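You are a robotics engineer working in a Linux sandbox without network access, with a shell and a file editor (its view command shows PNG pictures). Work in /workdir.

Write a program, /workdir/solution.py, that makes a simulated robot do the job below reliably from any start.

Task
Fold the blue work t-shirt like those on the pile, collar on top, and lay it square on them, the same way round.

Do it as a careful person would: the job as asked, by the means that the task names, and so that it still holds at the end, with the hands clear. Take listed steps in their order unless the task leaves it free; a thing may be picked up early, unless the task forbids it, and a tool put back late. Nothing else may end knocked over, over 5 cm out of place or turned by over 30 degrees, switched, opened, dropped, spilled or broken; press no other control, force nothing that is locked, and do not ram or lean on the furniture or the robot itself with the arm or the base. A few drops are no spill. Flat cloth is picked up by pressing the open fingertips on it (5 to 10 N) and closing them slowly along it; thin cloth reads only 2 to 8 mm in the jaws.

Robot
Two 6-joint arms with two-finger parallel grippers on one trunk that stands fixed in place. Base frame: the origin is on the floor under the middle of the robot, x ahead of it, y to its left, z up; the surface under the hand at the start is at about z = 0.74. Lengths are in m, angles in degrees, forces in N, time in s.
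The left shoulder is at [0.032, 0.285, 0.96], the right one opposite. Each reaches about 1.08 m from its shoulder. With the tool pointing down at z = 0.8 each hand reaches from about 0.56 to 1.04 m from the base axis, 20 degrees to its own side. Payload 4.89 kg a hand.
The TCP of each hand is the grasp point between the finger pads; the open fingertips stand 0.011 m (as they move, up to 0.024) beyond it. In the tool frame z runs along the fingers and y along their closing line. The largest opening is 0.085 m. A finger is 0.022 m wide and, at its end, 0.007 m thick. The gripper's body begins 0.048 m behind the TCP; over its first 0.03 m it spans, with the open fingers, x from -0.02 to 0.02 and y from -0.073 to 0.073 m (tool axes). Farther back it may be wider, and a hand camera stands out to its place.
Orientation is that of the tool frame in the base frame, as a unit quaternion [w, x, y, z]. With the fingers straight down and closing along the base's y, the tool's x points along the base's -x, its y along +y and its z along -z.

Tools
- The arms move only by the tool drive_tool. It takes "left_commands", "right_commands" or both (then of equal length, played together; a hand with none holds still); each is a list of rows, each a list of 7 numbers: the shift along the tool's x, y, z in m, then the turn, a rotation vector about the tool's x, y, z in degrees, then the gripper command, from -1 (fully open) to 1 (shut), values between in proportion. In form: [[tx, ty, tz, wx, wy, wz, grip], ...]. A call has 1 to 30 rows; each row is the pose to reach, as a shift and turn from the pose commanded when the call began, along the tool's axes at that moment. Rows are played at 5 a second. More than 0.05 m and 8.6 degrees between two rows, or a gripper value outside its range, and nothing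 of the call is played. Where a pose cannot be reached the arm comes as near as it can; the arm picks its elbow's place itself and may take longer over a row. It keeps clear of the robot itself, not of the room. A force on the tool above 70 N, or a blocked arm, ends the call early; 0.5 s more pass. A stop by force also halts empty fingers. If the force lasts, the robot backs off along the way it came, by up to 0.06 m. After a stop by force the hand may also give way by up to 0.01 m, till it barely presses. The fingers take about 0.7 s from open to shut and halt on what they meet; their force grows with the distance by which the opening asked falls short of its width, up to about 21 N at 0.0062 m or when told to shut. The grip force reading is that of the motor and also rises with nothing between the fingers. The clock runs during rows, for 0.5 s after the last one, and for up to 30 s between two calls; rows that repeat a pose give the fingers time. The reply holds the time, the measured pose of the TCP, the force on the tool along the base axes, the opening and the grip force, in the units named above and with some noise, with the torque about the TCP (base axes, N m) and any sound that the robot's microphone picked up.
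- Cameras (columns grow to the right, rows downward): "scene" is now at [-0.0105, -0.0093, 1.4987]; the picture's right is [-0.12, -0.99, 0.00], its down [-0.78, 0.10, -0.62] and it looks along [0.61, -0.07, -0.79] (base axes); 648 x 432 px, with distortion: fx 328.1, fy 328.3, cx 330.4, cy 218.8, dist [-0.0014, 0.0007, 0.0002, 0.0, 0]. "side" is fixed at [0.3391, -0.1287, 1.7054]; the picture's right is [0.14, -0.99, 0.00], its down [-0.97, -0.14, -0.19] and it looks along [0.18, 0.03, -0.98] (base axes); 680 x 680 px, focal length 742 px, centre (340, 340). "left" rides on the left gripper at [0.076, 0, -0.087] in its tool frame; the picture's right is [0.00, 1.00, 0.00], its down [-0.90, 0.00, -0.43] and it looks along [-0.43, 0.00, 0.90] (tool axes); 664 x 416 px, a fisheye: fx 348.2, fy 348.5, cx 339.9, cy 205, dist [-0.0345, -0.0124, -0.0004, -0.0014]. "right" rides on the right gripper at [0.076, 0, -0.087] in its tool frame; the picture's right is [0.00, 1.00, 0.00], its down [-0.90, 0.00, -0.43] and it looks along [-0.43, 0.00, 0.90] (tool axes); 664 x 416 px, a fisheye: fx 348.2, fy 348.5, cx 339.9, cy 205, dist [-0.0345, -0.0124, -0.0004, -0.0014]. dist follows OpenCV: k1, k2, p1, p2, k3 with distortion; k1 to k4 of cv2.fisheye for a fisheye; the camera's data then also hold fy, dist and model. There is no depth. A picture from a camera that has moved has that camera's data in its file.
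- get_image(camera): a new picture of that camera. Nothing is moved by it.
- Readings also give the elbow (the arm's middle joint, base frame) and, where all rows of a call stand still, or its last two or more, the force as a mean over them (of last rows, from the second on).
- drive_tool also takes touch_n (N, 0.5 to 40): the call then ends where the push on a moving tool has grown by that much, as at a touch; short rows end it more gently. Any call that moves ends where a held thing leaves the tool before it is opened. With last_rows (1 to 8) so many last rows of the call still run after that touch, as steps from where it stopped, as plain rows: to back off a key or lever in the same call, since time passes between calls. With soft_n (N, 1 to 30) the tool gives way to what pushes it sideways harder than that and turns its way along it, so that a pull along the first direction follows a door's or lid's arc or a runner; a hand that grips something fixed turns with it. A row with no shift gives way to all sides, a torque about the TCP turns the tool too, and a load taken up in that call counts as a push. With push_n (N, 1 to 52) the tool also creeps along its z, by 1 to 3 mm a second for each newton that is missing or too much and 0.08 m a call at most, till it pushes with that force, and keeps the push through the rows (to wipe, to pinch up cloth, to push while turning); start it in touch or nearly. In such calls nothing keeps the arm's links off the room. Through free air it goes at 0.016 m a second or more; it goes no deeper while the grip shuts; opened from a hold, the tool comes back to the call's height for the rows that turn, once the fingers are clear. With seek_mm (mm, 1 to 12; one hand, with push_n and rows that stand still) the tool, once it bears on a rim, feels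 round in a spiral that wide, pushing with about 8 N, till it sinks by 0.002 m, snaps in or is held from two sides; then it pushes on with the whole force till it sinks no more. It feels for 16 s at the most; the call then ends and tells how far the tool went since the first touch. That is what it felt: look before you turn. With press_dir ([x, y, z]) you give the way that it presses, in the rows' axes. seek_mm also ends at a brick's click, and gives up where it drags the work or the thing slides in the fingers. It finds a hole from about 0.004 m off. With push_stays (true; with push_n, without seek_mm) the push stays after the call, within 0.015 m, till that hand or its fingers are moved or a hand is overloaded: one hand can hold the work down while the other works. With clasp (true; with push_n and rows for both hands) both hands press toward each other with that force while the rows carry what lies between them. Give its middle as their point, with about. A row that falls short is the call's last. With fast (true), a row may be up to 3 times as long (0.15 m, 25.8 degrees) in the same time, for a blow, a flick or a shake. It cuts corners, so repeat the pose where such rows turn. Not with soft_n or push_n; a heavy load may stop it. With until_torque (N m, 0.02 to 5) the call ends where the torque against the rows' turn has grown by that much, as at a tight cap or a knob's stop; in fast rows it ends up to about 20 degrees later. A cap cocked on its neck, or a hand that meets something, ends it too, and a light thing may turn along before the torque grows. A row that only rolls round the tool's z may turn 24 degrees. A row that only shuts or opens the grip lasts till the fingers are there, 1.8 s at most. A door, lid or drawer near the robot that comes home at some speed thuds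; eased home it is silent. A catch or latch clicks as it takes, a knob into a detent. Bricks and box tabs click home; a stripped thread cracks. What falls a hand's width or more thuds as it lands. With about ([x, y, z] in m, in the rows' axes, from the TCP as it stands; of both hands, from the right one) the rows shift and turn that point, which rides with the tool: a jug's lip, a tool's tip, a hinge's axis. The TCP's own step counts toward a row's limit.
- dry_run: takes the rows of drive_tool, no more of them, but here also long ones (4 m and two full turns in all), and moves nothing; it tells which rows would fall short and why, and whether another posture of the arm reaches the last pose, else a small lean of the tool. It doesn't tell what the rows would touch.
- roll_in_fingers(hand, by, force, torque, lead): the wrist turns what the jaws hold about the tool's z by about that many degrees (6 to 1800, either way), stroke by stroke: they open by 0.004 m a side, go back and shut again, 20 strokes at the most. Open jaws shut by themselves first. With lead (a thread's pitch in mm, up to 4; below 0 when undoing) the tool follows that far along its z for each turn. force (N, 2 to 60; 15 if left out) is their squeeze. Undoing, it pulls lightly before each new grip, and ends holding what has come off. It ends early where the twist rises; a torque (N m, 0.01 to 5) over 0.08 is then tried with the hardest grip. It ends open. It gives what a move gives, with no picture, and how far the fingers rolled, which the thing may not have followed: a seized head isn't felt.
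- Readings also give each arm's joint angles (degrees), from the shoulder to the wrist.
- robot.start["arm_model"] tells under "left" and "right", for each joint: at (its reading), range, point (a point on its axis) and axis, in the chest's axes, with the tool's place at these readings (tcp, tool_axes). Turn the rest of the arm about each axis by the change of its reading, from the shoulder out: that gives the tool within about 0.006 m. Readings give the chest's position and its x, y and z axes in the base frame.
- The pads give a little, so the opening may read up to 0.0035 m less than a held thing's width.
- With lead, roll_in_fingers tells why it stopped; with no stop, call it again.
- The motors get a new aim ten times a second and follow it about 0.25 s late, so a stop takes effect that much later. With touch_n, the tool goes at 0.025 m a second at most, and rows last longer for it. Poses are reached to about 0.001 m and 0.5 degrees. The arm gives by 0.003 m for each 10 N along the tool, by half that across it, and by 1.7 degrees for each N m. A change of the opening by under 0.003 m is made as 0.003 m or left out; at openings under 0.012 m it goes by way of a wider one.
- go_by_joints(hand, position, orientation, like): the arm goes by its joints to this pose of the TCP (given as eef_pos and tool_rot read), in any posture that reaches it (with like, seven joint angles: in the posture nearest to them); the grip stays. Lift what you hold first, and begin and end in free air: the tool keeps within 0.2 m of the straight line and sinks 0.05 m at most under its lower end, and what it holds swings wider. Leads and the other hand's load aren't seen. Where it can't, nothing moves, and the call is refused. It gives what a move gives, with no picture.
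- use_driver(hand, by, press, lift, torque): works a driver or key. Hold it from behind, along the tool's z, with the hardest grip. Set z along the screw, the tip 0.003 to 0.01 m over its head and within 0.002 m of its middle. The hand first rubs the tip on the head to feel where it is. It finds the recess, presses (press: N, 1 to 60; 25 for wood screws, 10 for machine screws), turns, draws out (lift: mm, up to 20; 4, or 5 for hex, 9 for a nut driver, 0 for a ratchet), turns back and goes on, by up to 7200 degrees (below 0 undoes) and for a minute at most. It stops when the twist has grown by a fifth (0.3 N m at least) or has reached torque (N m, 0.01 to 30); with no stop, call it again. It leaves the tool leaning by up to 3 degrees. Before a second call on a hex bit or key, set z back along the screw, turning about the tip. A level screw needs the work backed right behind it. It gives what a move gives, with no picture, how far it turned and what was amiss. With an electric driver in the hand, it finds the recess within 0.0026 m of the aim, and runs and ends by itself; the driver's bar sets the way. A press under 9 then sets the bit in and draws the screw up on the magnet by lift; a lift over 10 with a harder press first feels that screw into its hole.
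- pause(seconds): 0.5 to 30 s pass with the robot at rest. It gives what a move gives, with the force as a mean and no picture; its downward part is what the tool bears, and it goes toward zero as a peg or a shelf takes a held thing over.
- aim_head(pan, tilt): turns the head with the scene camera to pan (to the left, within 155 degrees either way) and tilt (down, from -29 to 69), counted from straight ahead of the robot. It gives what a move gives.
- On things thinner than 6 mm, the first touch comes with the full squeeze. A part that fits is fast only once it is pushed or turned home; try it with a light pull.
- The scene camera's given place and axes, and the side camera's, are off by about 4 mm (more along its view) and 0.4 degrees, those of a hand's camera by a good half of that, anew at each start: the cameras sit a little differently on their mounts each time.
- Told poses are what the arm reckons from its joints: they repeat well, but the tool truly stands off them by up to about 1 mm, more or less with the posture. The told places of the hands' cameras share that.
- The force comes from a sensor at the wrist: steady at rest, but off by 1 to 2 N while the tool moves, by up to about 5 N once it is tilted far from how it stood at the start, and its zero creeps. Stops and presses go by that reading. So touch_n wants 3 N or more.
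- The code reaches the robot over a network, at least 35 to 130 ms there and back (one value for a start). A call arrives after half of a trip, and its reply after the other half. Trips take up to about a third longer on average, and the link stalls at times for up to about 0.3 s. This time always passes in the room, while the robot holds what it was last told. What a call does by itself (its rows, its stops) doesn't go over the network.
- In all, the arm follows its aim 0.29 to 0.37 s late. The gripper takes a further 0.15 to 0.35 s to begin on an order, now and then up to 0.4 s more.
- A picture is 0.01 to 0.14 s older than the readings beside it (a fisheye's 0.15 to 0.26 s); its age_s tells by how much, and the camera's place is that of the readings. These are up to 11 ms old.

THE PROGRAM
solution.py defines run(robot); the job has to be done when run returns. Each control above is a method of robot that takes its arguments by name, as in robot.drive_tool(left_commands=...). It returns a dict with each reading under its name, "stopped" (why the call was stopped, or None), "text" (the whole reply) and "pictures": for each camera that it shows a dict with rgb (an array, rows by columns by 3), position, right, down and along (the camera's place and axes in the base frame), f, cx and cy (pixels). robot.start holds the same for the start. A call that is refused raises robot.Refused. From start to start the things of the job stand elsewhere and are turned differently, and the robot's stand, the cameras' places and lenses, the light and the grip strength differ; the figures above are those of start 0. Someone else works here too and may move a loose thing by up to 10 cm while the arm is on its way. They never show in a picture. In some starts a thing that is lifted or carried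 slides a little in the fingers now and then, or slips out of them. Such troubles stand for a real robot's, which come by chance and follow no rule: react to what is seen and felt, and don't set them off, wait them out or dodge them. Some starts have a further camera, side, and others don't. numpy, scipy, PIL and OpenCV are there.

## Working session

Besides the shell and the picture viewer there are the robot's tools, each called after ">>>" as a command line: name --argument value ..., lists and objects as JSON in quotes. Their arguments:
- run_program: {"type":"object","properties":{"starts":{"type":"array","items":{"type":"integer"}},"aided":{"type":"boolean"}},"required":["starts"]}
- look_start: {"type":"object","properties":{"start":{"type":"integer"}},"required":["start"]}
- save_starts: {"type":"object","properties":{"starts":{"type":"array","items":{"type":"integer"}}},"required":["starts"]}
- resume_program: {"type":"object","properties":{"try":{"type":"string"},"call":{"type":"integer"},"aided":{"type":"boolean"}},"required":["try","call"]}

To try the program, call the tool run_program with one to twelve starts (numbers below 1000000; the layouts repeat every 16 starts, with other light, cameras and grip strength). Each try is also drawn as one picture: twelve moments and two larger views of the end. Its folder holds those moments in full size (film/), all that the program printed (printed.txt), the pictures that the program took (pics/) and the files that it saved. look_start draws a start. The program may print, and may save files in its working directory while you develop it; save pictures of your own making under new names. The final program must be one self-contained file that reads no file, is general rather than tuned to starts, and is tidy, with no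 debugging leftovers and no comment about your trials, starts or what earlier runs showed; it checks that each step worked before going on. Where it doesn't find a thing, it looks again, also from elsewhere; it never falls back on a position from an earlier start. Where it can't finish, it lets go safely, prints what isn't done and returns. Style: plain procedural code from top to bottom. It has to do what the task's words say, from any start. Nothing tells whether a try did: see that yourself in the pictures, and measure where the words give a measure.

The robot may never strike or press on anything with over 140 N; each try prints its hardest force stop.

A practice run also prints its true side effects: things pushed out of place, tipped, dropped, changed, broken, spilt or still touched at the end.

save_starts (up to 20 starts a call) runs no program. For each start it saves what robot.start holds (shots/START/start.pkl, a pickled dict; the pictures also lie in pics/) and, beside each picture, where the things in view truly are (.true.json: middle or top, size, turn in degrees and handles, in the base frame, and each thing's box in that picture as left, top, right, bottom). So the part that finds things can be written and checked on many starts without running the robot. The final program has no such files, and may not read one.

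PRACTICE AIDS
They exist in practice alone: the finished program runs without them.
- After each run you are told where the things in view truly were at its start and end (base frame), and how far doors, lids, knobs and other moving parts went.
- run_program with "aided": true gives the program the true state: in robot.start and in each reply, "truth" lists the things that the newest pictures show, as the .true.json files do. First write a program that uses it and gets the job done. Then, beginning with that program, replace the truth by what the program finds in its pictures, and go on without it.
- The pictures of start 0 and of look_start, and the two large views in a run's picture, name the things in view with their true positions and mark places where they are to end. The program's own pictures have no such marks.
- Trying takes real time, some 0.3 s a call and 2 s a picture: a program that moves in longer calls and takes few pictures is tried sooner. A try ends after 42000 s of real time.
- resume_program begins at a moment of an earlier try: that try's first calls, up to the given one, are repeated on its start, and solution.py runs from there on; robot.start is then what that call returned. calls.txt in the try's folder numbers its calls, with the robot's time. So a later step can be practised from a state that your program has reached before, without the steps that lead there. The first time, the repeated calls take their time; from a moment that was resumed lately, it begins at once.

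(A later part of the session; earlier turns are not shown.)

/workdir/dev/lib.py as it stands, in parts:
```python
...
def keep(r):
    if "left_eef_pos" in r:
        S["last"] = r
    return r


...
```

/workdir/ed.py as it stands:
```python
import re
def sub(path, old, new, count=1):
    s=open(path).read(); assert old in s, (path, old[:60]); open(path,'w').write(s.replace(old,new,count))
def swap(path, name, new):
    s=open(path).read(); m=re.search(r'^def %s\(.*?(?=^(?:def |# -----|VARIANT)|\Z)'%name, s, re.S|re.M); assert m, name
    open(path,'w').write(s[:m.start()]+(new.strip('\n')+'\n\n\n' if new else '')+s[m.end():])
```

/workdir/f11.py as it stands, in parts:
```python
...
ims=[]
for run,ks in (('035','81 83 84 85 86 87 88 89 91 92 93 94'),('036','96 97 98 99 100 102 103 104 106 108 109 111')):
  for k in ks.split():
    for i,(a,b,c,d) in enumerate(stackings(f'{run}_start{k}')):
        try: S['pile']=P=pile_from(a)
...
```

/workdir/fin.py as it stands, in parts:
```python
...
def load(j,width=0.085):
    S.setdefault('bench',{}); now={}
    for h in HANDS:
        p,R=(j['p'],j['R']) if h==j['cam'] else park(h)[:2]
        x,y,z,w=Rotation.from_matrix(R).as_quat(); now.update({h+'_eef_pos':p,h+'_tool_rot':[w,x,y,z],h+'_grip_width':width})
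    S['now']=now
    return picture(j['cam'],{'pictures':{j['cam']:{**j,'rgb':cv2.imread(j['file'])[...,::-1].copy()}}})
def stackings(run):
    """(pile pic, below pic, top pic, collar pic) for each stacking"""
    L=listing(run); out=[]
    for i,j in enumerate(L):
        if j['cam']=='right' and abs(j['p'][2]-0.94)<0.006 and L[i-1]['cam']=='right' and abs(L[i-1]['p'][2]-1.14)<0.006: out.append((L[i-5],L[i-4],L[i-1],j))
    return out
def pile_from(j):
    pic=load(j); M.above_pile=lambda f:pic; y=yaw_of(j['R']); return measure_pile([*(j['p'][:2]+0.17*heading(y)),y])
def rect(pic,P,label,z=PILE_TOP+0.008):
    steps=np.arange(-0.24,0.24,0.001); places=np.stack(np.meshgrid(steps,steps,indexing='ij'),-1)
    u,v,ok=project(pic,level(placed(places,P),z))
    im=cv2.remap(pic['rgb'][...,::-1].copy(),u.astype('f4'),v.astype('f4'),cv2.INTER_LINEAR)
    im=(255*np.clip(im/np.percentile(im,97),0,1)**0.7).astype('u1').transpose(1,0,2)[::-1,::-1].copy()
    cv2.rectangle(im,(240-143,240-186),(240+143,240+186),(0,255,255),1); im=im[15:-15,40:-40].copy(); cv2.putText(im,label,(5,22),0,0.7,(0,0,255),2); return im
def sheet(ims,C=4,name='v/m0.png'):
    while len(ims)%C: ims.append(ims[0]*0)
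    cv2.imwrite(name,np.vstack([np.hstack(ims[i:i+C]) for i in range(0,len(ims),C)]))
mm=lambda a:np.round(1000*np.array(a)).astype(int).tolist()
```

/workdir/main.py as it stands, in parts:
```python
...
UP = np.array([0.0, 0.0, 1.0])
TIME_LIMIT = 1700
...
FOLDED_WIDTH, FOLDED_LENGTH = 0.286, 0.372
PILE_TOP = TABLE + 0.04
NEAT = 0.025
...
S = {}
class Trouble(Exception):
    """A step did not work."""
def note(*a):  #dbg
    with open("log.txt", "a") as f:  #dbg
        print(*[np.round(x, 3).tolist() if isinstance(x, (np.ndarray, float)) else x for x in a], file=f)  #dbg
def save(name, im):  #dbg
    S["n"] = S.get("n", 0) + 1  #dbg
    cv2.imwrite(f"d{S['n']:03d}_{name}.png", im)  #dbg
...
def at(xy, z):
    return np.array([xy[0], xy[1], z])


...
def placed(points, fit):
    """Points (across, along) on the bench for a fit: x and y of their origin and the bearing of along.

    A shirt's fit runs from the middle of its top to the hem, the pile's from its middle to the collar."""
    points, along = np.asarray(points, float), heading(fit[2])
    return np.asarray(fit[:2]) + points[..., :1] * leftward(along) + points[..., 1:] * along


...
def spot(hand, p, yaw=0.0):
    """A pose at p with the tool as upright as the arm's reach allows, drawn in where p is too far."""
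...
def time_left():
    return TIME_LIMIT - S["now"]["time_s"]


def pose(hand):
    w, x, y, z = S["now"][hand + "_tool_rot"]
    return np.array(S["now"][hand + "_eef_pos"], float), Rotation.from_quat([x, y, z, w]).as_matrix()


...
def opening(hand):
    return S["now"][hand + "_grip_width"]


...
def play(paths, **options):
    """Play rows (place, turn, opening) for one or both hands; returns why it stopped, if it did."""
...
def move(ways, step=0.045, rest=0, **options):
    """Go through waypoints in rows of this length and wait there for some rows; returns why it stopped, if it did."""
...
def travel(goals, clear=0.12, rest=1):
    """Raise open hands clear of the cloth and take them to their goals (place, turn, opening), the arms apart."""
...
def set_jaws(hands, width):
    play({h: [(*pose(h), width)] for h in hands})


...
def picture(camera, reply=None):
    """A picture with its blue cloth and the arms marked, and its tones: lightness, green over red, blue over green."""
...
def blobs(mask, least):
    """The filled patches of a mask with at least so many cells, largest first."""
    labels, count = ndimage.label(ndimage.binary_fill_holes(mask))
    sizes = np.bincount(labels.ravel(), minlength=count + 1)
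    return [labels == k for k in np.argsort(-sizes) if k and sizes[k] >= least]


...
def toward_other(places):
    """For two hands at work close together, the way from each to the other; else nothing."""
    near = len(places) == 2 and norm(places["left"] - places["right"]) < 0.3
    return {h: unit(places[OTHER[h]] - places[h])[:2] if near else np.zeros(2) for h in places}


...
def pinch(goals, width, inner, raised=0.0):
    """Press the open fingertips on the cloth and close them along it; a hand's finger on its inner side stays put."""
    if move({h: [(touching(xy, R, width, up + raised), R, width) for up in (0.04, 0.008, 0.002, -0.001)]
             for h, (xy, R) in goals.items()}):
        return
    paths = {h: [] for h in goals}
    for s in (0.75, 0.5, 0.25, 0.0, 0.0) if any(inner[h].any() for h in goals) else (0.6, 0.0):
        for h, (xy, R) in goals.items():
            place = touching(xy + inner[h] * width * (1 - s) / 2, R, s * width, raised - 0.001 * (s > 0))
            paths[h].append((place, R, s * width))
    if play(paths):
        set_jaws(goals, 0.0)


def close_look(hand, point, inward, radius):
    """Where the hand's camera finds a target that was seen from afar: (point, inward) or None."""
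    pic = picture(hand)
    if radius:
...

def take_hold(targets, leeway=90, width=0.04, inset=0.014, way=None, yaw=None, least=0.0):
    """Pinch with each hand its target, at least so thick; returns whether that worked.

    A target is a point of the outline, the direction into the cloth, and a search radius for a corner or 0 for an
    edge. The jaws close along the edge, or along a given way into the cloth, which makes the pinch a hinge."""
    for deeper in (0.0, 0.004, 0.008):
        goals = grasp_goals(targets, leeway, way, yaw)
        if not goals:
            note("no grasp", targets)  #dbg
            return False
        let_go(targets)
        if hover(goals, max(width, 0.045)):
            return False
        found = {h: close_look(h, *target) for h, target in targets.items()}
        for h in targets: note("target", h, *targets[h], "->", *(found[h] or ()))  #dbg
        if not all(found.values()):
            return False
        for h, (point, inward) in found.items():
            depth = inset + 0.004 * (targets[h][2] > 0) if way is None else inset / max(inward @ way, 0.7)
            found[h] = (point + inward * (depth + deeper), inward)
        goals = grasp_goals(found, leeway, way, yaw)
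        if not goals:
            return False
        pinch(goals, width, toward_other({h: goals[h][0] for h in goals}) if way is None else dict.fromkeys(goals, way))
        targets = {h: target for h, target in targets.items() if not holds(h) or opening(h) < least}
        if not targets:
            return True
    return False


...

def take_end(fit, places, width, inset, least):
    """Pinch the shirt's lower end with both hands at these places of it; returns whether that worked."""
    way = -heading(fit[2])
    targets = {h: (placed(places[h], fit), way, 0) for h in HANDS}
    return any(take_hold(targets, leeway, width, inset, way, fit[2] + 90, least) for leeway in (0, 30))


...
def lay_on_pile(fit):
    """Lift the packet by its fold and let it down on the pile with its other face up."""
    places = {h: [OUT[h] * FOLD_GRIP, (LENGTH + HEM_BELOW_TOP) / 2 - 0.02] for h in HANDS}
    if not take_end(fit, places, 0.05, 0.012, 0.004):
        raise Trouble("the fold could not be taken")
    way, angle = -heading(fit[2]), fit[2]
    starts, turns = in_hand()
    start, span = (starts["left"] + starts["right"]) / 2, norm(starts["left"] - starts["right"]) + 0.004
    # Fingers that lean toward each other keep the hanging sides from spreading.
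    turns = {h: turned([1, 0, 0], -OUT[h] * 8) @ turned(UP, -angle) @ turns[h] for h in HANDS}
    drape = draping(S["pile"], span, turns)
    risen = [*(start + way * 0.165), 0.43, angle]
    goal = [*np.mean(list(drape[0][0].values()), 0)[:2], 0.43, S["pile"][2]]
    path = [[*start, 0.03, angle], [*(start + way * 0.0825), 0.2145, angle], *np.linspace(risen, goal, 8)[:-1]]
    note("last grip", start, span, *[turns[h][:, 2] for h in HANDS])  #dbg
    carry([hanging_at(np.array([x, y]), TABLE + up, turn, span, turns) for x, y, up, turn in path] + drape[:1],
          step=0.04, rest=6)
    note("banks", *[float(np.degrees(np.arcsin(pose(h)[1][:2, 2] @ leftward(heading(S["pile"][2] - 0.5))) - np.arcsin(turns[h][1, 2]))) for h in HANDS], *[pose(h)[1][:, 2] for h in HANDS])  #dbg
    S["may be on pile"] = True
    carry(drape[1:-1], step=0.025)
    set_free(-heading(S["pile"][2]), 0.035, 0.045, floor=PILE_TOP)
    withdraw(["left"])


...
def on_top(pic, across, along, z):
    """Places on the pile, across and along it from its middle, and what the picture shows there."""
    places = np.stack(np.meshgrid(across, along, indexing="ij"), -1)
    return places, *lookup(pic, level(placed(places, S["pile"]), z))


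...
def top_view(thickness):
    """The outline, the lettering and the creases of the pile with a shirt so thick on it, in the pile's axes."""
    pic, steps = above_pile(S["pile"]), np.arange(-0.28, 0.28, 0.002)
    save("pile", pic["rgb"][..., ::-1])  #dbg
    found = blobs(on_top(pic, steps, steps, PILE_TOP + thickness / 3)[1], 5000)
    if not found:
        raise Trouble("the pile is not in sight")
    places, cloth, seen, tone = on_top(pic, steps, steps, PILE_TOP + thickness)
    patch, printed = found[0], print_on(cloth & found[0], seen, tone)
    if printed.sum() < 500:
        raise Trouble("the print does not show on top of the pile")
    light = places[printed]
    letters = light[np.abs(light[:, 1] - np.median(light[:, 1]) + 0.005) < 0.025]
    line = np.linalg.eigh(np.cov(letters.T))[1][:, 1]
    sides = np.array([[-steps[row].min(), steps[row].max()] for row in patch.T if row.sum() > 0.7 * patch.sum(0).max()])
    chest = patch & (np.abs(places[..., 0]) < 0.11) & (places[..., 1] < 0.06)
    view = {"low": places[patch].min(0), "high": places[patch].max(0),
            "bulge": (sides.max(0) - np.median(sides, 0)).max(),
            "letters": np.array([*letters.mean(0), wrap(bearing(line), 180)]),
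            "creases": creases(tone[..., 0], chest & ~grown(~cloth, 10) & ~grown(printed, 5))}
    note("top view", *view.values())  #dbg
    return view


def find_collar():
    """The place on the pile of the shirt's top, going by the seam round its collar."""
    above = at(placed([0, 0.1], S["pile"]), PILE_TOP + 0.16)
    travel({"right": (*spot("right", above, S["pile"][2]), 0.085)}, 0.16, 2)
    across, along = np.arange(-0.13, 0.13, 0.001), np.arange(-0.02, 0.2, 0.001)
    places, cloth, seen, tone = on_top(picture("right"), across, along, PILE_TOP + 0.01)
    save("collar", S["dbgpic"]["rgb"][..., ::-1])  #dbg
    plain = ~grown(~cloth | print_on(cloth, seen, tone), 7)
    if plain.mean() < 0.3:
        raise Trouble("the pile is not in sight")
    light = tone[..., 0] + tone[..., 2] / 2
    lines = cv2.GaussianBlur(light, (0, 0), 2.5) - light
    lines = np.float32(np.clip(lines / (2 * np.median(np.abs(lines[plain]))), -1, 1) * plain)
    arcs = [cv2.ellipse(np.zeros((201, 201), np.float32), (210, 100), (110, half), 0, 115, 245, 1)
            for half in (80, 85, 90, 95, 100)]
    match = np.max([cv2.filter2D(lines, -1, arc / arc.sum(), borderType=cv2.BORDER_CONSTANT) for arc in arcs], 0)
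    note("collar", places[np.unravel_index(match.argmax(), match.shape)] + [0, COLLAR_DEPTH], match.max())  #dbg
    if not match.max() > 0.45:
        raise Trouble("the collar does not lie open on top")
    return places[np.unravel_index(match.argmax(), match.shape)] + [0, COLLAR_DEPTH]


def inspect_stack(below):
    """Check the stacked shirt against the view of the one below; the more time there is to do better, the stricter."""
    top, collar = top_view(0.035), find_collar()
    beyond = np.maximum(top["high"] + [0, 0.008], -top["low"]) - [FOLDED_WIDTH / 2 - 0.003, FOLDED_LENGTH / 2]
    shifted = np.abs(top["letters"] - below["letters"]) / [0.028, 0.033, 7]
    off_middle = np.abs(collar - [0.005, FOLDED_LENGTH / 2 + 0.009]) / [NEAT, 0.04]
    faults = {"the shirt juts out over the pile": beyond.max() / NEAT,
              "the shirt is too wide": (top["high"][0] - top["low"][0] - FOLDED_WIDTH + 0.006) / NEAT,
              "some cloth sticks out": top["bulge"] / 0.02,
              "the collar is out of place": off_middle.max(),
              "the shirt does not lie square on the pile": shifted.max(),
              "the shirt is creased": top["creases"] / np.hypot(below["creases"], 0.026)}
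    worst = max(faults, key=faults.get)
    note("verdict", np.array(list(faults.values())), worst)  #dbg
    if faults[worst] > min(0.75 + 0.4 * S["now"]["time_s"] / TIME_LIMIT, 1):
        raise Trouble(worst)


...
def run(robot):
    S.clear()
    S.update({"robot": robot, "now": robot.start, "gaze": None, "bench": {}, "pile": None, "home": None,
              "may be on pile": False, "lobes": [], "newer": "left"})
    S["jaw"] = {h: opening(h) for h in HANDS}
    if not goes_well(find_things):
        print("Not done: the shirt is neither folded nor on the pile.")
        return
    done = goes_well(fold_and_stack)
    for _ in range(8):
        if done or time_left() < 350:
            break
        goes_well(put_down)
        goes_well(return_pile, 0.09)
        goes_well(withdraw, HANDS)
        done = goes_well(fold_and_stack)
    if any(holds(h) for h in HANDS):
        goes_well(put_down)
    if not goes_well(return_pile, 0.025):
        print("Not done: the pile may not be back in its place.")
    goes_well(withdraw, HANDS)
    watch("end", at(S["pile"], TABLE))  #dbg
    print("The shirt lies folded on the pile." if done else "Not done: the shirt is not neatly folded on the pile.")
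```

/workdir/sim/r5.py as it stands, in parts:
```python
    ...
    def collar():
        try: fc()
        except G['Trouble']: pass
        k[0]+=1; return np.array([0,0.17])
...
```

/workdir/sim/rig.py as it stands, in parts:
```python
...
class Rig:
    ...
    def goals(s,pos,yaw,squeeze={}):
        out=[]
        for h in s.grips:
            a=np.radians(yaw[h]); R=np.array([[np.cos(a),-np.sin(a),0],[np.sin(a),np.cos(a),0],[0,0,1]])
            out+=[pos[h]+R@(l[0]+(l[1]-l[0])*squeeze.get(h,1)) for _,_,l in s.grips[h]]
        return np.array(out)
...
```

```bash
cd /workdir; export OMP_NUM_THREADS=1; cat > f12.py <<'EOF'
# close collar pictures: the notch that a lower layer makes in the side of the outline
from fin import *
import pickle
ims=[]; keep={}
for run,ks in (('035','81 83 84 85 86 87 88 89 91 92 93 94'),('036','96 97 98 99 100 102 103 104 106 108 109 111')):
  for k in ks.split():
    for i,(a,b,c,d) in enumerate(stackings(f'{run}_start{k}')):
        S['pile']=P=pile_from(a); pd=load(d); keep[f'{k}.{i}']=(P,b,c,d)
        across,along=np.arange(-0.19,0.19,0.001),np.arange(0.04,0.2,0.001)
        patch=blobs(on_top(pd,across,along,0.8)[1],5000)[0]
        hull=cv2.fillConvexPoly(np.zeros(patch.shape,'u1'),cv2.convexHull(np.argwhere(patch)[:,::-1].astype('i4')),1)>0
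        rows_=[j for j in range(len(along)) if patch[:,j].sum()>0.75*patch.sum(0).max()]
        n=[max(f(across[hull[:,j]])*s-f(across[patch[:,j]])*s for j in rows_) for f,s in ((np.max,1),(np.min,-1))]
        T=np.array([*placed([0.0035,-0.004],P),P[2]])
        im=rect(pd,T,'',0.8)[25:215,20:-20].copy(); cv2.putText(im,f'{k}.{i} {mm(n)}',(90,150),0,0.7,(0,0,255),2); ims.append(im)
sheet(ims,5); pickle.dump(keep,open('v/keep.pkl','wb'))
EOF
python3 f12.py
```

```text
(no output)
```

View /workdir/v/m0.png

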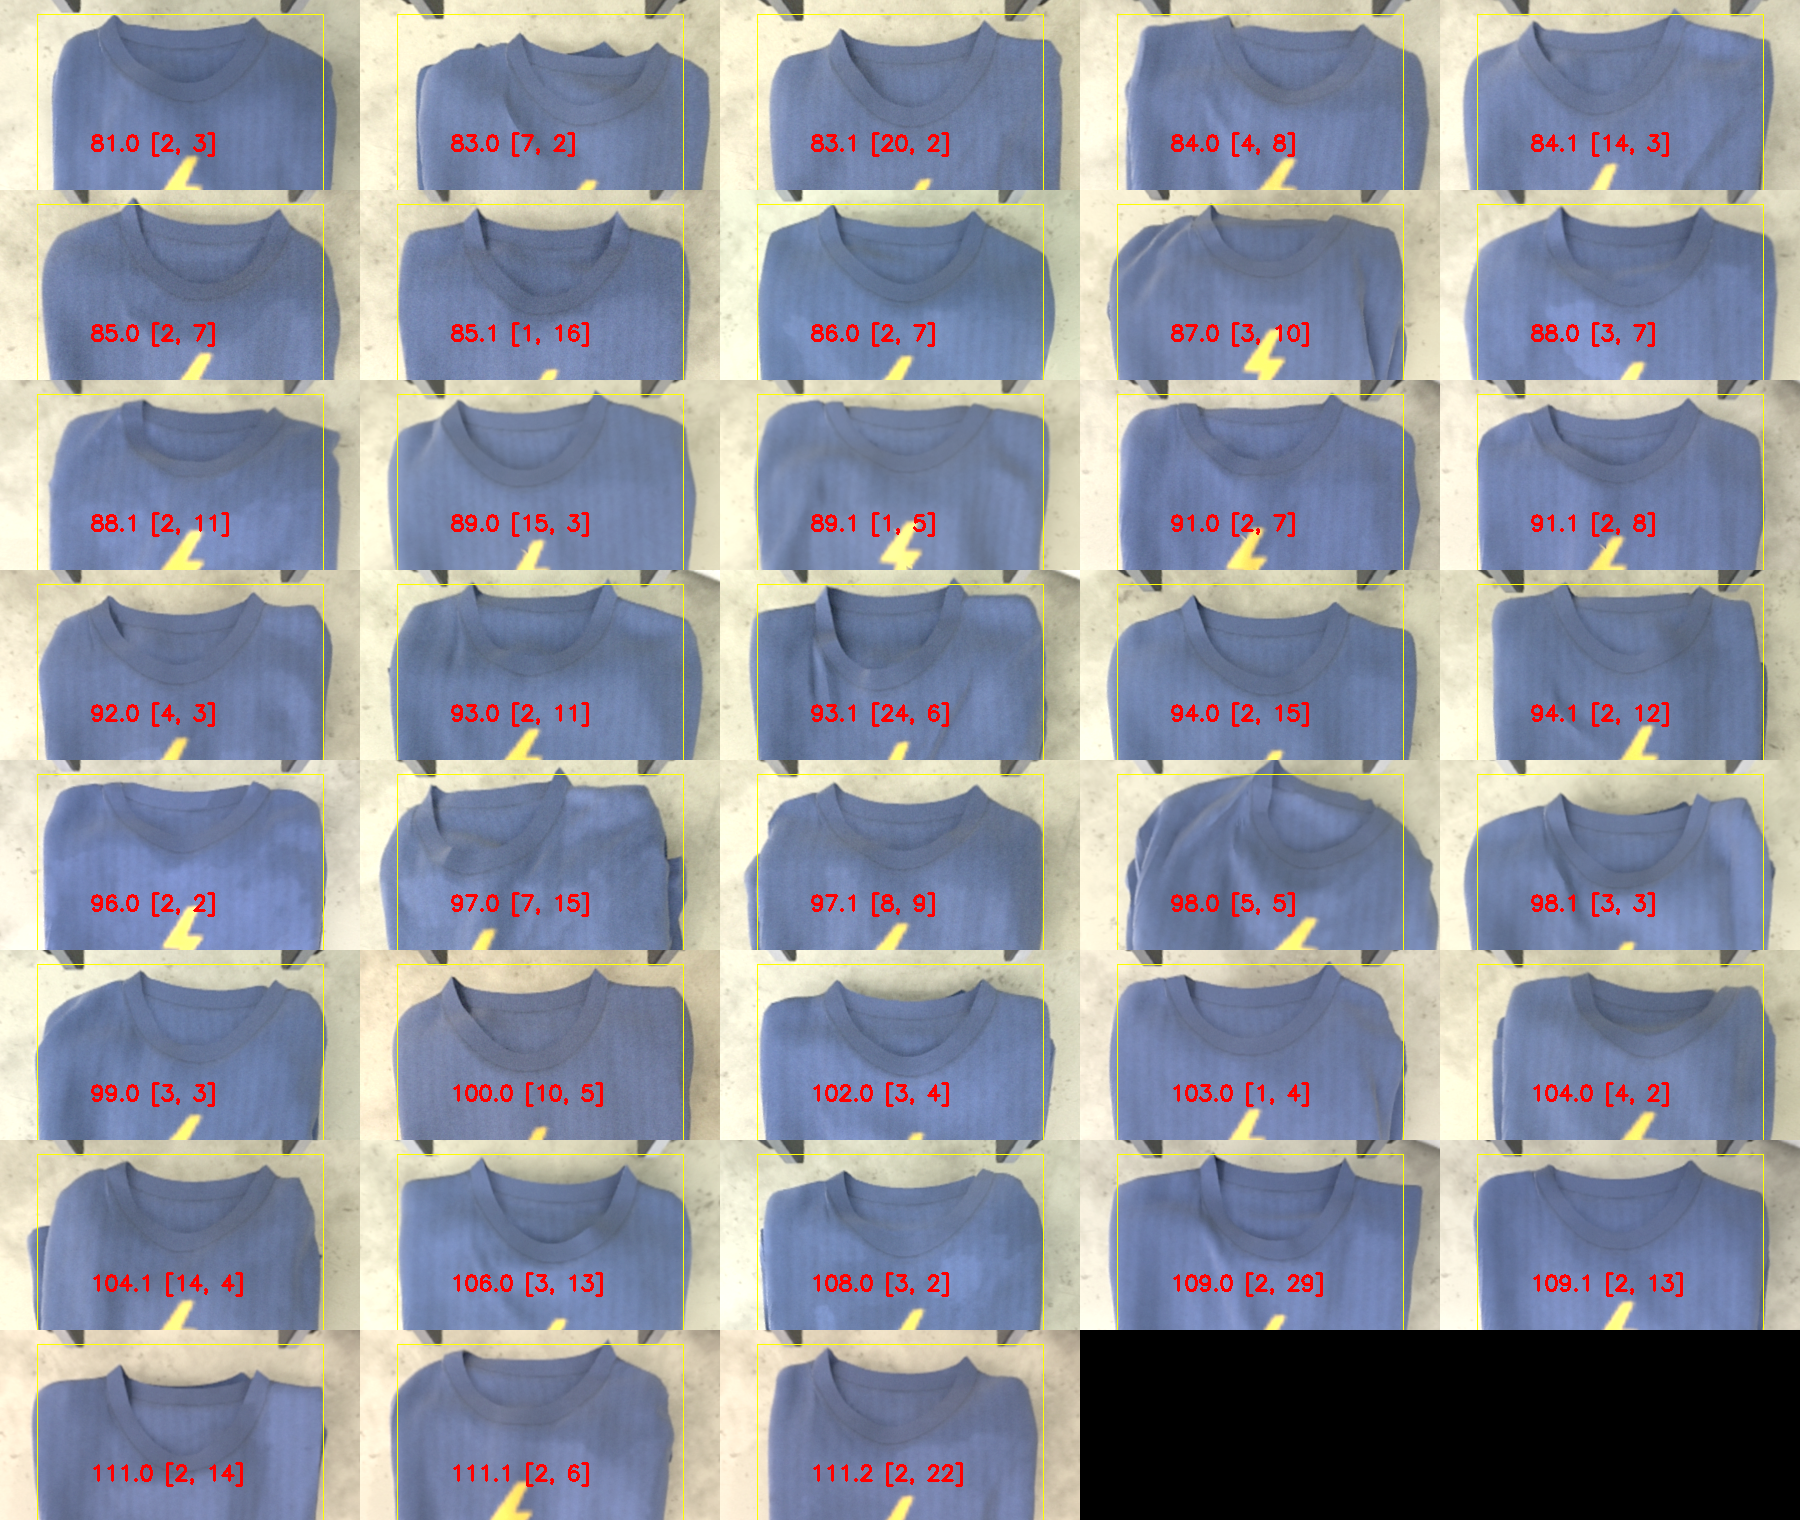

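```bash
cd /workdir; export OMP_NUM_THREADS=1; cat > e60.py <<'EOF'
from ed import sub, swap
m='main.py'
sub(m,'''    if play(paths):
        set_jaws(goals, 0.0)
''','''    if play(paths):
        set_jaws(goals, 0.0)
    # Fingers that stick on the bench finish closing once they press less.
    eased = {h: [(pose(h)[0] + 0.002 * UP, pose(h)[1])] for h in goals if opening(h) > 0.011}
    if eased:
        move(eased, rest=2)
''')
sub(m,'''def take_hold(targets, leeway=90, width=0.04, inset=0.014, way=None, yaw=None, least=0.0):
    """Pinch with each hand its target, at least so thick; returns whether that worked.''',
'''def take_hold(targets, leeway=90, width=0.04, inset=0.014, way=None, yaw=None, least=0.0, raised=0.0):
    """Pinch with each hand its target, at least so thick and so far above the bench; returns whether that worked.''')
sub(m,'''        pinch(goals, width, toward_other({h: goals[h][0] for h in goals}) if way is None else dict.fromkeys(goals, way))
''','''        inner = toward_other({h: goals[h][0] for h in goals}) if way is None else dict.fromkeys(goals, way)
        pinch(goals, width, inner, raised)
''')
sub(m,'def take_end(fit, places, width, inset, least):','def take_end(fit, places, width, inset, least, raised=0.0):')
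sub(m,'way, fit[2] + 90, least) for leeway','way, fit[2] + 90, least, raised) for leeway')
sub(m,'take_end(fit, places, 0.05, 0.012, 0.004)','take_end(fit, places, 0.05, 0.012, 0.005, raised=0.0025)')
sub(m,'risen = [*(start + way * 0.165), 0.43, angle]','aloft = [*(start + way * 0.085), 0.43, angle]')
sub(m,'[*(start + way * 0.0825), 0.2145, angle], *np.linspace(risen, goal, 8)','[*aloft[:2], 0.215, angle], *np.linspace(aloft, goal, 8)')
sub(m,'PILE_TOP + thickness / 3','PILE_TOP + thickness - 0.015')
sub(m,'''def find_collar():
    """The place on the pile of the shirt's top, going by the seam round its collar."""
    above = at(placed([0, 0.1], S["pile"]), PILE_TOP + 0.16)
    travel({"right": (*spot("right", above, S["pile"][2]), 0.085)}, 0.16, 2)
''','''def above_collar():
    """A close picture of the pile's far end from the right hand."""
    above = at(placed([0, 0.1], S["pile"]), PILE_TOP + 0.16)
    travel({"right": (*spot("right", above, S["pile"][2]), 0.085)}, 0.16, 2)
    return picture("right")


def find_collar(pic):
    """The place on the pile of the shirt's top, going by the seam round its collar."""
''')
sub(m,'on_top(picture("right"), across, along, PILE_TOP + 0.01)','on_top(pic, across, along, PILE_TOP + 0.01)')
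swap(m,'inspect_stack','''
def notch(pic):
    """How deeply the sides of the pile's outline are notched, as they are beside a corner that sticks out."""
    places, cloth = on_top(pic, np.arange(-0.2, 0.2, 0.001), np.arange(0.04, 0.2, 0.001), PILE_TOP + 0.02)[:2]
    found = blobs(cloth, 5000)
    if not found:
        raise Trouble("the pile is not in sight")
    hull = np.uint8(found[0])
    cv2.fillConvexPoly(hull, cv2.convexHull(cv2.findNonZero(hull)), 1)
    return 0.001 * ndimage.distance_transform_edt(hull)[~found[0] & (places[..., 1] < 0.13)].max()


def inspect_stack(below):
    """Check the stacked shirt against the view of the one below; the more time there is to do better, the stricter."""
    top, close = top_view(0.035), above_collar()
    # The collar lies lower than the sides, and so looks nearer than it is.
    beyond = np.array([top["high"] + [0, 0.005] - below["high"], below["low"] - top["low"]])
    shifted = np.abs(top["letters"] - below["letters"]) / [0.028, 0.033, 7]
    off_middle = np.abs(find_collar(close) - [0.004, FOLDED_LENGTH / 2 + 0.009]) / [NEAT, 0.04]
    faults = {"the shirt's edges are off the pile's": (np.abs(beyond).max() + 0.003) / NEAT,
              "the shirt differs in size from those on the pile": np.abs(beyond.sum(0)).max() / NEAT,
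              "some cloth sticks out": max(top["bulge"] / 0.018, notch(close) / 0.008),
              "the collar is out of place": off_middle.max(),
              "the shirt does not lie square on the pile": shifted.max(),
              "the shirt is creased": top["creases"] / np.hypot(below["creases"], 0.026)}
    worst = max(faults, key=faults.get)
    note("verdict", np.array(list(faults.values())), worst)  #dbg
    if faults[worst] > min(0.75 + 0.4 * S["now"]["time_s"] / TIME_LIMIT, 1):
        raise Trouble(worst)
''')
EOF
PYTHONPATH=.:$PYTHONPATH python3 e60.py && python3 mk.py
cat > f13.py <<'EOF'
# the program's own verdict (debug build) on saved stackings
from fin import *
import pickle, io
M.pickle=type('P',(),{'dump':staticmethod(lambda *a:None)}); M.open=lambda *a:io.BytesIO()
S.update(pile=None)
for name,(P,b,c,d) in pickle.load(open('v/keep.pkl','rb')).items():
    S['pile']=P; pb,pc,pd=load(b),load(c),load(d)
    M.above_pile=lambda f:pb; below=top_view(0.0); M.above_pile=lambda f:pc; M.above_collar=lambda:pd
    got=[]; M.note=lambda *a: got.append(a); S['now']['time_s']=1700
    try: inspect_stack(below)
    except Trouble: pass
    v=got[-1]; print(name,np.round(v[1],2),'notch',mm(notch(pd)),'max %.2f'%max(v[1]),'EARLY' if max(v[1])<=.81 else 'second' if max(v[1])<=.895 else 'late' if max(v[1])<=1 else '-')
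EOF
python3 f13.py
```

```text
unused local s in along_line
unused local width in best_pair
unused local first in play
unused local rest in move
unused local width in set_jaws
unused local least in blobs
unused local start in survey
unused local near in toward_other
unused local least_x in grasp_goals
unused local width in hover
unused local least in take_hold
unused local width in set_free
unused local sink in set_free
unused local finger in set_free
unused local fit in look_along
unused local stations in lay_end
unused local x in hem_to_side
unused local s in fold_near_side
unused local short in swung
unused local up in swung
unused local on in swung
unused local high in swung
unused local s in inspect_strip
unused local places in take_end
unused local radius in fold_hem
unused local turns in fold_hem
unused local ends in fold_hem
unused local pic in measure_pile
unused local middle in hanging_at
unused local height in hanging_at
unused local span in hanging_at
unused local turns in hanging_at
unused local span in draping
unused local turns in draping
unused local banks in draping
unused: [] 1633 lines
81.0 [ 0.52  0.2  17.19  0.75  0.5   0.64] notch 138 max 17.19 -
83.0 [0.84 0.32 0.56 2.08 0.94 0.62] notch 2 max 2.08 -
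83.1 [0.84 0.32 0.33 0.52 0.54 0.64] notch 2 max 0.84 second
84.0 [0.84 0.56 0.89 1.52 1.27 0.65] notch 4 max 1.52 -
84.1 [0.64 0.68 0.56 0.84 0.82 0.88] notch 1 max 0.88 second
85.0 [0.72 0.76 0.78 1.   0.46 0.53] notch 4 max 1.00 late
85.1 [0.44 0.6  0.67 0.4  0.21 0.44] notch 2 max 0.67 EARLY
86.0 [0.4  0.44 0.67 0.2  0.53 0.48] notch 2 max 0.67 EARLY
87.0 [ 0.44  0.56 16.81  0.53  0.97  0.75] notch 134 max 16.81 -
88.0 [0.52 0.8  0.89 0.48 0.4  0.56] notch 2 max 0.89 second
88.1 [ 0.52  0.36 16.42  0.72  0.7   0.66] notch 131 max 16.42 -
89.0 [0.8  0.84 0.67 0.64 0.34 0.42] notch 3 max 0.84 second
89.1 [ 0.4   0.44 16.51  0.45  0.91  0.62] notch 132 max 16.51 -
91.0 [ 0.76  0.56 17.1   0.33  0.76  0.55] notch 137 max 17.10 -
91.1 [ 0.44  0.36 16.52  0.18  0.5   0.66] notch 132 max 16.52 -
92.0 [0.28 0.2  0.67 0.12 0.35 0.56] notch 3 max 0.67 EARLY
93.0 [0.8  0.92 0.89 0.32 0.85 0.49] notch 2 max 0.92 late
93.1 [0.8  0.84 0.78 0.76 1.53 0.81] notch 6 max 1.53 -
94.0 [0.68 0.72 0.78 0.45 0.35 0.42] notch 2 max 0.78 EARLY
94.1 [ 0.56  0.52 15.38  0.6   0.58  0.55] notch 123 max 15.38 -
96.0 [ 0.28  0.24 16.65  0.45  0.74  0.49] notch 133 max 16.65 -
97.0 [0.64 0.68 1.68 2.72 2.21 0.74] notch 13 max 2.72 -
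97.1 [0.68 0.48 0.84 0.5  0.64 0.72] notch 7 max 0.84 second
98.0 [1.32 1.4  1.44 2.12 1.35 0.62] notch 4 max 2.12 -
98.1 [0.76 0.56 0.78 0.52 0.41 0.63] notch 3 max 0.78 EARLY
99.0 [0.52 0.52 0.56 0.8  0.64 0.64] notch 3 max 0.80 EARLY
100.0 [0.44 0.52 0.83 0.6  0.39 0.48] notch 4 max 0.83 second
102.0 [0.56 0.16 0.5  0.45 0.25 0.49] notch 4 max 0.56 EARLY
103.0 [0.64 0.68 0.56 0.36 0.73 0.45] notch 4 max 0.73 EARLY
104.0 [0.44 0.36 0.56 1.36 0.49 0.46] notch 4 max 1.36 -
104.1 [0.52 0.36 1.35 0.16 0.39 0.62] notch 11 max 1.35 -
106.0 [0.44 0.44 0.78 0.68 0.41 0.55] notch 3 max 0.78 EARLY
108.0 [0.4  0.16 0.67 0.24 0.34 0.68] notch 2 max 0.68 EARLY
109.0 [0.68 0.72 0.89 0.76 0.79 0.61] notch 3 max 0.89 second
109.1 [0.52 0.32 0.56 0.04 0.25 0.53] notch 2 max 0.56 EARLY
111.0 [0.68 0.32 0.56 0.87 0.64 0.48] notch 3 max 0.87 second
111.1 [ 0.72  0.76 16.88  0.56  1.2   0.63] notch 135 max 16.88 -
111.2 [0.6  0.8  0.33 0.36 0.25 0.52] notch 1 max 0.80 EARLY
```

```bash
cd /workdir; export OMP_NUM_THREADS=1; cat > e61.py <<'EOF'
from ed import sub, swap
m='main.py'
sub(m,'''    return 0.001 * ndimage.distance_transform_edt(hull)[~found[0] & (places[..., 1] < 0.13)].max()
''','''    beside = ~found[0] & (np.abs(places[..., 0]) > 0.1) & (places[..., 1] < 0.13)
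    return 0.001 * ndimage.distance_transform_edt(hull)[beside].max()
''')
sub(m,'''    # The collar lies lower than the sides, and so looks nearer than it is.
    beyond = np.array([top["high"] + [0, 0.005] - below["high"],''','''    beyond = np.array([top["high"] - below["high"],''')
sub(m,'notch(close) / 0.008','notch(close) / 0.007')
sub(m,'''        if done or time_left() < 350:
''','''        # A shirt that lies on the pile is taken off only while there is time for a whole go.
        if done or time_left() < (350 if S["may be on pile"] else 150):
''')
EOF
PYTHONPATH=.:$PYTHONPATH python3 e61.py && python3 mk.py | grep -v "unused local"; python3 f13.py | awk '{print $1,$(NF-3),$(NF-1),$NF}' | paste - - -; cd sim; cat r7.py | head -50
```

```text
unused: [] 1634 lines
81.0 2 0.75 EARLY	83.0 2 2.08 -	83.1 2 0.84 second
84.0 4 1.52 -	84.1 1 0.88 second	85.0 4 1.00 late
85.1 2 0.67 EARLY	86.0 2 0.67 EARLY	87.0 3 0.97 late
88.0 2 0.89 second	88.1 8 1.14 -	89.0 3 0.67 EARLY
89.1 1 0.91 late	91.0 4 0.89 second	91.1 2 0.67 EARLY
92.0 3 0.67 EARLY	93.0 2 0.89 second	93.1 6 1.53 -
94.0 2 0.78 EARLY	94.1 4 0.60 EARLY	96.0 2 0.74 EARLY
97.0 13 2.72 -	97.1 7 0.96 late	98.0 4 2.12 -
98.1 3 0.78 EARLY	99.0 3 0.80 EARLY	100.0 4 0.83 second
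102.0 4 0.76 EARLY	103.0 4 0.73 EARLY	104.0 4 1.36 -
104.1 11 1.55 -	106.0 3 0.78 EARLY	108.0 2 0.68 EARLY
109.0 3 0.89 second	109.1 2 0.56 EARLY	111.0 3 0.87 second
111.1 4 1.20 -	111.2 1 0.80 EARLY	
# r7.py SEEDS... : one whole go (and the start of a retry) from a flat shirt; lists troubles and tight travels
import bot
from bot import *
import traceback, multiprocessing as mp
class Stop(BaseException): pass
def one(seed):
    G,b,S=prepare(seed,**{**params(14),"mu_self":0.5}); os.makedirs(f'/tmp/k{seed}',exist_ok=True); os.chdir(f'/tmp/k{seed}'); os.system('rm -f *')
    G['watch_hands']=lambda *a:None; n=[0]; worst=[9,'']; pl=G['play']
    def play(paths,**o):
        m=len(next(iter(paths.values())))
        P={h:paths.get(h,[(*G['pose'](h),S['jaw'][h])]*m) for h in G['HANDS']}
        g=min(G['gap'](G['beads'](G['limbs']('left',*a)),G['beads'](G['limbs']('right',*c))) for a,c in zip(P['left'],P['right']))
        if g<0.018: G['note']('TIGHT',g,b.where()[-70:])
        return pl(paths,**o)
    G['play']=play
    def spread():
        n[0]+=1
        if n[0]>int(os.environ.get('GOES',1)): raise Stop()
        G['withdraw'](G['HANDS']); top=max(max(G['left_end'](S['pile'])+0.11,-0.25)+0.675,S['least collar y'])
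        c=b.c; a,d=c.U[:,0].copy(),c.U[:,1]; z=np.full(len(a),T+0.0013); h=0.135; a=-a
        m=a>h; z[m]+=0.003; a[m]=2*h-a[m]
        x=max(G['lay_start']()+0.14,S['bench']['front']+0.03)+0.372; c.X[:,0]=x+a; c.X[:,1]=top-d; c.X[:,2]=z; c.V[:]=0; c.still=0; b.idle(1); S['shirt']=np.array([x,top-0.3])
        return G['inspect_side'](np.array([x,top,-90.]))
    G['spread_out']=spread; G['print']=lambda *a,**k:k and print(*a,**k)
    try: G['run'](b)
    except Stop: pass
    except Exception: traceback.print_exc()
    return f'== {seed}\n'+''.join(l[:200].rstrip()+'\n' for l in open('log.txt') if l.startswith(('TROUBLE','travel','TIGHT','pile goal','no grasp','   >>')))
with mp.get_context('fork').Pool(2,maxtasksperchild=1) as p:
    for r in p.imap(one,[int(a) for a in sys.argv[1:]]): print(r,end='',flush=True)
```

```bash
cd /workdir/sim; export OMP_NUM_THREADS=1; time timeout 560 python3 r7.py 0 1 2 3 4 5 6 7 8 9 10 11 12 13 14 15 2>&1 | cut -c1-220 | tail -80
```

```text
== 0
pile goal [0.537, -0.445, 1.0]
TROUBLE the fold could not be taken
== 1
pile goal [0.464, -0.242, 19.0]
TROUBLE the fold could not be taken
== 2
pile goal [0.528, -0.461, 3.0]
TROUBLE the fold could not be taken
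== 3
pile goal [0.771, -0.231, 14.0]
TROUBLE the fold could not be taken
travel (0, 1) 0.02
== 4
pile goal [0.807, -0.249, 22.0]
travel (0, 3) 0.02
TROUBLE the fold could not be taken
travel (0, 1) 0.022
== 5
pile goal [0.535, -0.438, -0.116]
TROUBLE the fold could not be taken
== 6
pile goal [0.535, -0.295, -13.0]
TROUBLE the fold could not be taken
== 7
no grasp {'left': (array([ 0.77118401, -0.23620256]), array([-0.08802648,  0.99611814]), 0), 'right': (array([ 0.5773564 , -0.25333101]), array([-0.08802648,  0.99611814]), 0)}
pile goal [0.56, -0.446, 14.0]
TROUBLE the fold could not be taken
TIGHT 0.016 run>goes_well>return_pile>withdraw>travel>move
== 8
pile goal [0.416, -0.219, 7.0]
TROUBLE the fold could not be taken
travel (0, 1) 0.023
== 9
pile goal [0.602, -0.376, 5.0]
TROUBLE the fold could not be taken
travel (0, 1) 0.023
== 10
pile goal [0.636, -0.261, -10.0]
TROUBLE the fold could not be taken
== 11
pile goal [0.623, -0.423, 17.0]
TROUBLE the fold could not be taken
== 12
pile goal [0.741, -0.321, 22.0]
TROUBLE the fold could not be taken
travel (0, 1) 0.023
== 13
pile goal [0.588, -0.434, 13.0]
TROUBLE the fold could not be taken
== 14
pile goal [0.725, -0.362, 22.0]
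TROUBLE the fold could not be taken
travel (0, 1) 0.023
== 15
pile goal [0.57, -0.374, 12.883]
TROUBLE the fold could not be taken
real	3m8.771s
user	5m56.990s
sys	0m1.506s
```

```bash
cd /workdir/sim; grep -n "0\.004\|0\.003\|def grab\|held\b" bot.py | head -30; grep -n -B8 "TROUBLE the fold" /tmp/k2/log.txt | cut -c1-200
```

```text
43:            r.update({h+'_eef_pos':p.copy(),h+'_tool_rot':[w,x,y,z],h+'_grip_width':round(max(s.w[h],0.004 if s.grips.get(h) else 0),4),h+'_wrist_force':s.F[h].round(1).tolist()})
55:            dw=np.clip(s.want[h]-s.w[h],-0.004,0.004); tip=s.tip(h); R=s.P[h][1]; fl=s.floor(tip); low=tip[2]-0.011*abs(R[2,0])-fl
56:            if dw<-1e-4 and h not in s.grips and low<0.005 and s.want[h]<s.w[h]-0.003:
59:            if h in s.grips and dw>1e-4 and s.w[h]>0.008 and (low>0.003 or s.w[h]>=s.w0[h]-0.002 or s.want[h]-s.w[h]<0.0045): del s.grips[h]; s.sync()
64:                f=np.array([tip[:2]+R[:2,1]*g*(s.w[h]/2+0.004) for g in(-1,1)])-s.pile[:2]; u,v=f@ax,f@ay; pen=0.154-np.abs(v)
95:                if d<0.012 and abs(s.want[h]-s.w[h])>0.004: dur=max(dur,0.2+abs(s.want[h]-s.w[h])/0.1)
103:            if cl<0.003: s.warn.append(f'clearance {cl:.3f} {s.aim["left"][0].round(2)} {s.aim["right"][0].round(2)} {s.where()}')
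93-t=73.4 n=1 real=1 | l [0.705 0.226 0.768] F[0.0, 0.0, 0.0] w=0.045 | r [0.508 0.217 0.767] F[0.0, 0.0, 0.0] w=0.045
94-t=75.2 n=5 real=0 | l [0.702 0.14  0.883] F[0.0, 0.0, 0.0] w=0.05 | r [0.506 0.144 0.881] F[0.0, 0.0, 0.0] w=0.05
95-   truth left [[0.644, 0.519, 0.744], [0.566, 0.516, 0.744], [0.52, 0.375, 0.744], [0.565, 0.402, 0.748]] [0.604, 0.505, 0.741] None 0.772
96-   pic 21 left
97-   truth right [[0.644, 0.519, 0.744], [0.566, 0.516, 0.744], [0.52, 0.375, 0.744], [0.565, 0.402, 0.748]] [0.604, 0.505, 0.741] None 0.772
98-   pic 22 right
99-target left [0.698, 0.14] [0.022, 1.0] 0 ->
100-target right [0.506, 0.144] [0.022, 1.0] 0 -> [0.508, 0.191] [0.022, 1.0]
101:TROUBLE the fold could not be taken
```

```bash
cd /workdir/sim; export OMP_NUM_THREADS=1; sed -i '43s/0\.004 if s.grips/0.0065 if s.grips/' bot.py; time timeout 560 python3 r7.py 0 1 2 3 4 5 6 7 8 9 10 11 12 13 14 15 2>&1 | cut -c1-160 | grep -v "pile goal" | tail -80
```

```text
== 0
TROUBLE the shirt's edges are off the pile's
== 1
TROUBLE the shirt is creased
== 2
TIGHT 0.012 run>goes_well>fold_and_stack>lay_on_pile>set_free>move
travel (5, 2) 0.014
TIGHT 0.015 run>goes_well>fold_and_stack>lay_on_pile>withdraw>travel>move
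TROUBLE the shirt's edges are off the pile's
== 3
TROUBLE the shirt does not lie square on the pile
== 4
TROUBLE some cloth sticks out
== 5
TROUBLE some cloth sticks out
== 6
TROUBLE the shirt's edges are off the pile's
== 7
no grasp {'left': (array([ 0.77118401, -0.23620256]), array([-0.08802648,  0.99611814]), 0), 'right': (array([ 0.5773564 , -0.25333101]), array([-0.08802648,  0
TROUBLE the shirt's edges are off the pile's
== 8
TIGHT 0.018 run>goes_well>fold_and_stack>lay_on_pile>carry>move
TROUBLE the shirt's edges are off the pile's
== 9
TROUBLE the shirt's edges are off the pile's
== 10
TROUBLE some cloth sticks out
== 11
TROUBLE the shirt does not lie square on the pile
== 12
TROUBLE the shirt's edges are off the pile's
== 13
TROUBLE the shirt's edges are off the pile's
== 14
TROUBLE the shirt does not lie square on the pile
== 15
TROUBLE some cloth sticks out
real	4m22.085s
user	8m5.361s
sys	0m1.566s
```

```bash
cd /workdir; cp solution.py old/dbg037.py; python3 mk.py final | grep -v "unused local"; cp solution.py old/final037.py; cp main.py old/main037.py; grep -c "dbg\|note(\|save(\|open(" solution.py; python3 -c "import solution"; diff old/final036.py solution.py
```

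```text
unused: [] 1568 lines
0
771a772,775
>     # Fingers that stick on the bench finish closing once they press less.
>     eased = {h: [(pose(h)[0] + 0.002 * UP, pose(h)[1])] for h in goals if opening(h) > 0.011}
>     if eased:
>         move(eased, rest=2)
793,794c797,798
< def take_hold(targets, leeway=90, width=0.04, inset=0.014, way=None, yaw=None, least=0.0):
<     """Pinch with each hand its target, at least so thick; returns whether that worked.
---
> def take_hold(targets, leeway=90, width=0.04, inset=0.014, way=None, yaw=None, least=0.0, raised=0.0):
>     """Pinch with each hand its target, at least so thick and so far above the bench; returns whether that worked.
814c818,819
<         pinch(goals, width, toward_other({h: goals[h][0] for h in goals}) if way is None else dict.fromkeys(goals, way))
---
>         inner = toward_other({h: goals[h][0] for h in goals}) if way is None else dict.fromkeys(goals, way)
>         pinch(goals, width, inner, raised)
1239c1244
< def take_end(fit, places, width, inset, least):
---
> def take_end(fit, places, width, inset, least, raised=0.0):
1243c1248
<     return any(take_hold(targets, leeway, width, inset, way, fit[2] + 90, least) for leeway in (0, 30))
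---
>     return any(take_hold(targets, leeway, width, inset, way, fit[2] + 90, least, raised) for leeway in (0, 30))
1380c1385
<     if not take_end(fit, places, 0.05, 0.012, 0.004):
---
>     if not take_end(fit, places, 0.05, 0.012, 0.005, raised=0.0025):
1388c1393
<     risen = [*(start + way * 0.165), 0.43, angle]
---
>     aloft = [*(start + way * 0.085), 0.43, angle]
1390c1395
<     path = [[*start, 0.03, angle], [*(start + way * 0.0825), 0.2145, angle], *np.linspace(risen, goal, 8)[:-1]]
---
>     path = [[*start, 0.03, angle], [*aloft[:2], 0.215, angle], *np.linspace(aloft, goal, 8)[:-1]]
1418c1423
<     found = blobs(on_top(pic, steps, steps, PILE_TOP + thickness / 3)[1], 5000)
---
>     found = blobs(on_top(pic, steps, steps, PILE_TOP + thickness - 0.015)[1], 5000)
1437,1438c1442,1443
< def find_collar():
<     """The place on the pile of the shirt's top, going by the seam round its collar."""
---
> def above_collar():
>     """A close picture of the pile's far end from the right hand."""
1440a1446,1450
>     return picture("right")
> 
> 
> def find_collar(pic):
>     """The place on the pile of the shirt's top, going by the seam round its collar."""
1442c1452
<     places, cloth, seen, tone = on_top(picture("right"), across, along, PILE_TOP + 0.01)
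---
>     places, cloth, seen, tone = on_top(pic, across, along, PILE_TOP + 0.01)
1456a1467,1478
> def notch(pic):
>     """How deeply the sides of the pile's outline are notched, as they are beside a corner that sticks out."""
>     places, cloth = on_top(pic, np.arange(-0.2, 0.2, 0.001), np.arange(0.04, 0.2, 0.001), PILE_TOP + 0.02)[:2]
>     found = blobs(cloth, 5000)
>     if not found:
>         raise Trouble("the pile is not in sight")
>     hull = np.uint8(found[0])
>     cv2.fillConvexPoly(hull, cv2.convexHull(cv2.findNonZero(hull)), 1)
>     beside = ~found[0] & (np.abs(places[..., 0]) > 0.1) & (places[..., 1] < 0.13)
>     return 0.001 * ndimage.distance_transform_edt(hull)[beside].max()
> 
> 
1459,1460c1481,1482
<     top, collar = top_view(0.035), find_collar()
<     beyond = np.maximum(top["high"] + [0, 0.008], -top["low"]) - [FOLDED_WIDTH / 2 - 0.003, FOLDED_LENGTH / 2]
---
>     top, close = top_view(0.035), above_collar()
>     beyond = np.array([top["high"] - below["high"], below["low"] - top["low"]])
1462,1465c1484,1487
<     off_middle = np.abs(collar - [0.005, FOLDED_LENGTH / 2 + 0.009]) / [NEAT, 0.04]
<     faults = {"the shirt juts out over the pile": beyond.max() / NEAT,
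<               "the shirt is too wide": (top["high"][0] - top["low"][0] - FOLDED_WIDTH + 0.006) / NEAT,
<               "some cloth sticks out": top["bulge"] / 0.02,
---
>     off_middle = np.abs(find_collar(close) - [0.004, FOLDED_LENGTH / 2 + 0.009]) / [NEAT, 0.04]
>     faults = {"the shirt's edges are off the pile's": (np.abs(beyond).max() + 0.003) / NEAT,
>               "the shirt differs in size from those on the pile": np.abs(beyond.sum(0)).max() / NEAT,
>               "some cloth sticks out": max(top["bulge"] / 0.018, notch(close) / 0.007),
1533c1555,1556
<         if done or time_left() < 350:
---
>         # A shirt that lies on the pile is taken off only while there is time for a whole go.
>         if done or time_left() < (350 if S["may be on pile"] else 150):
```

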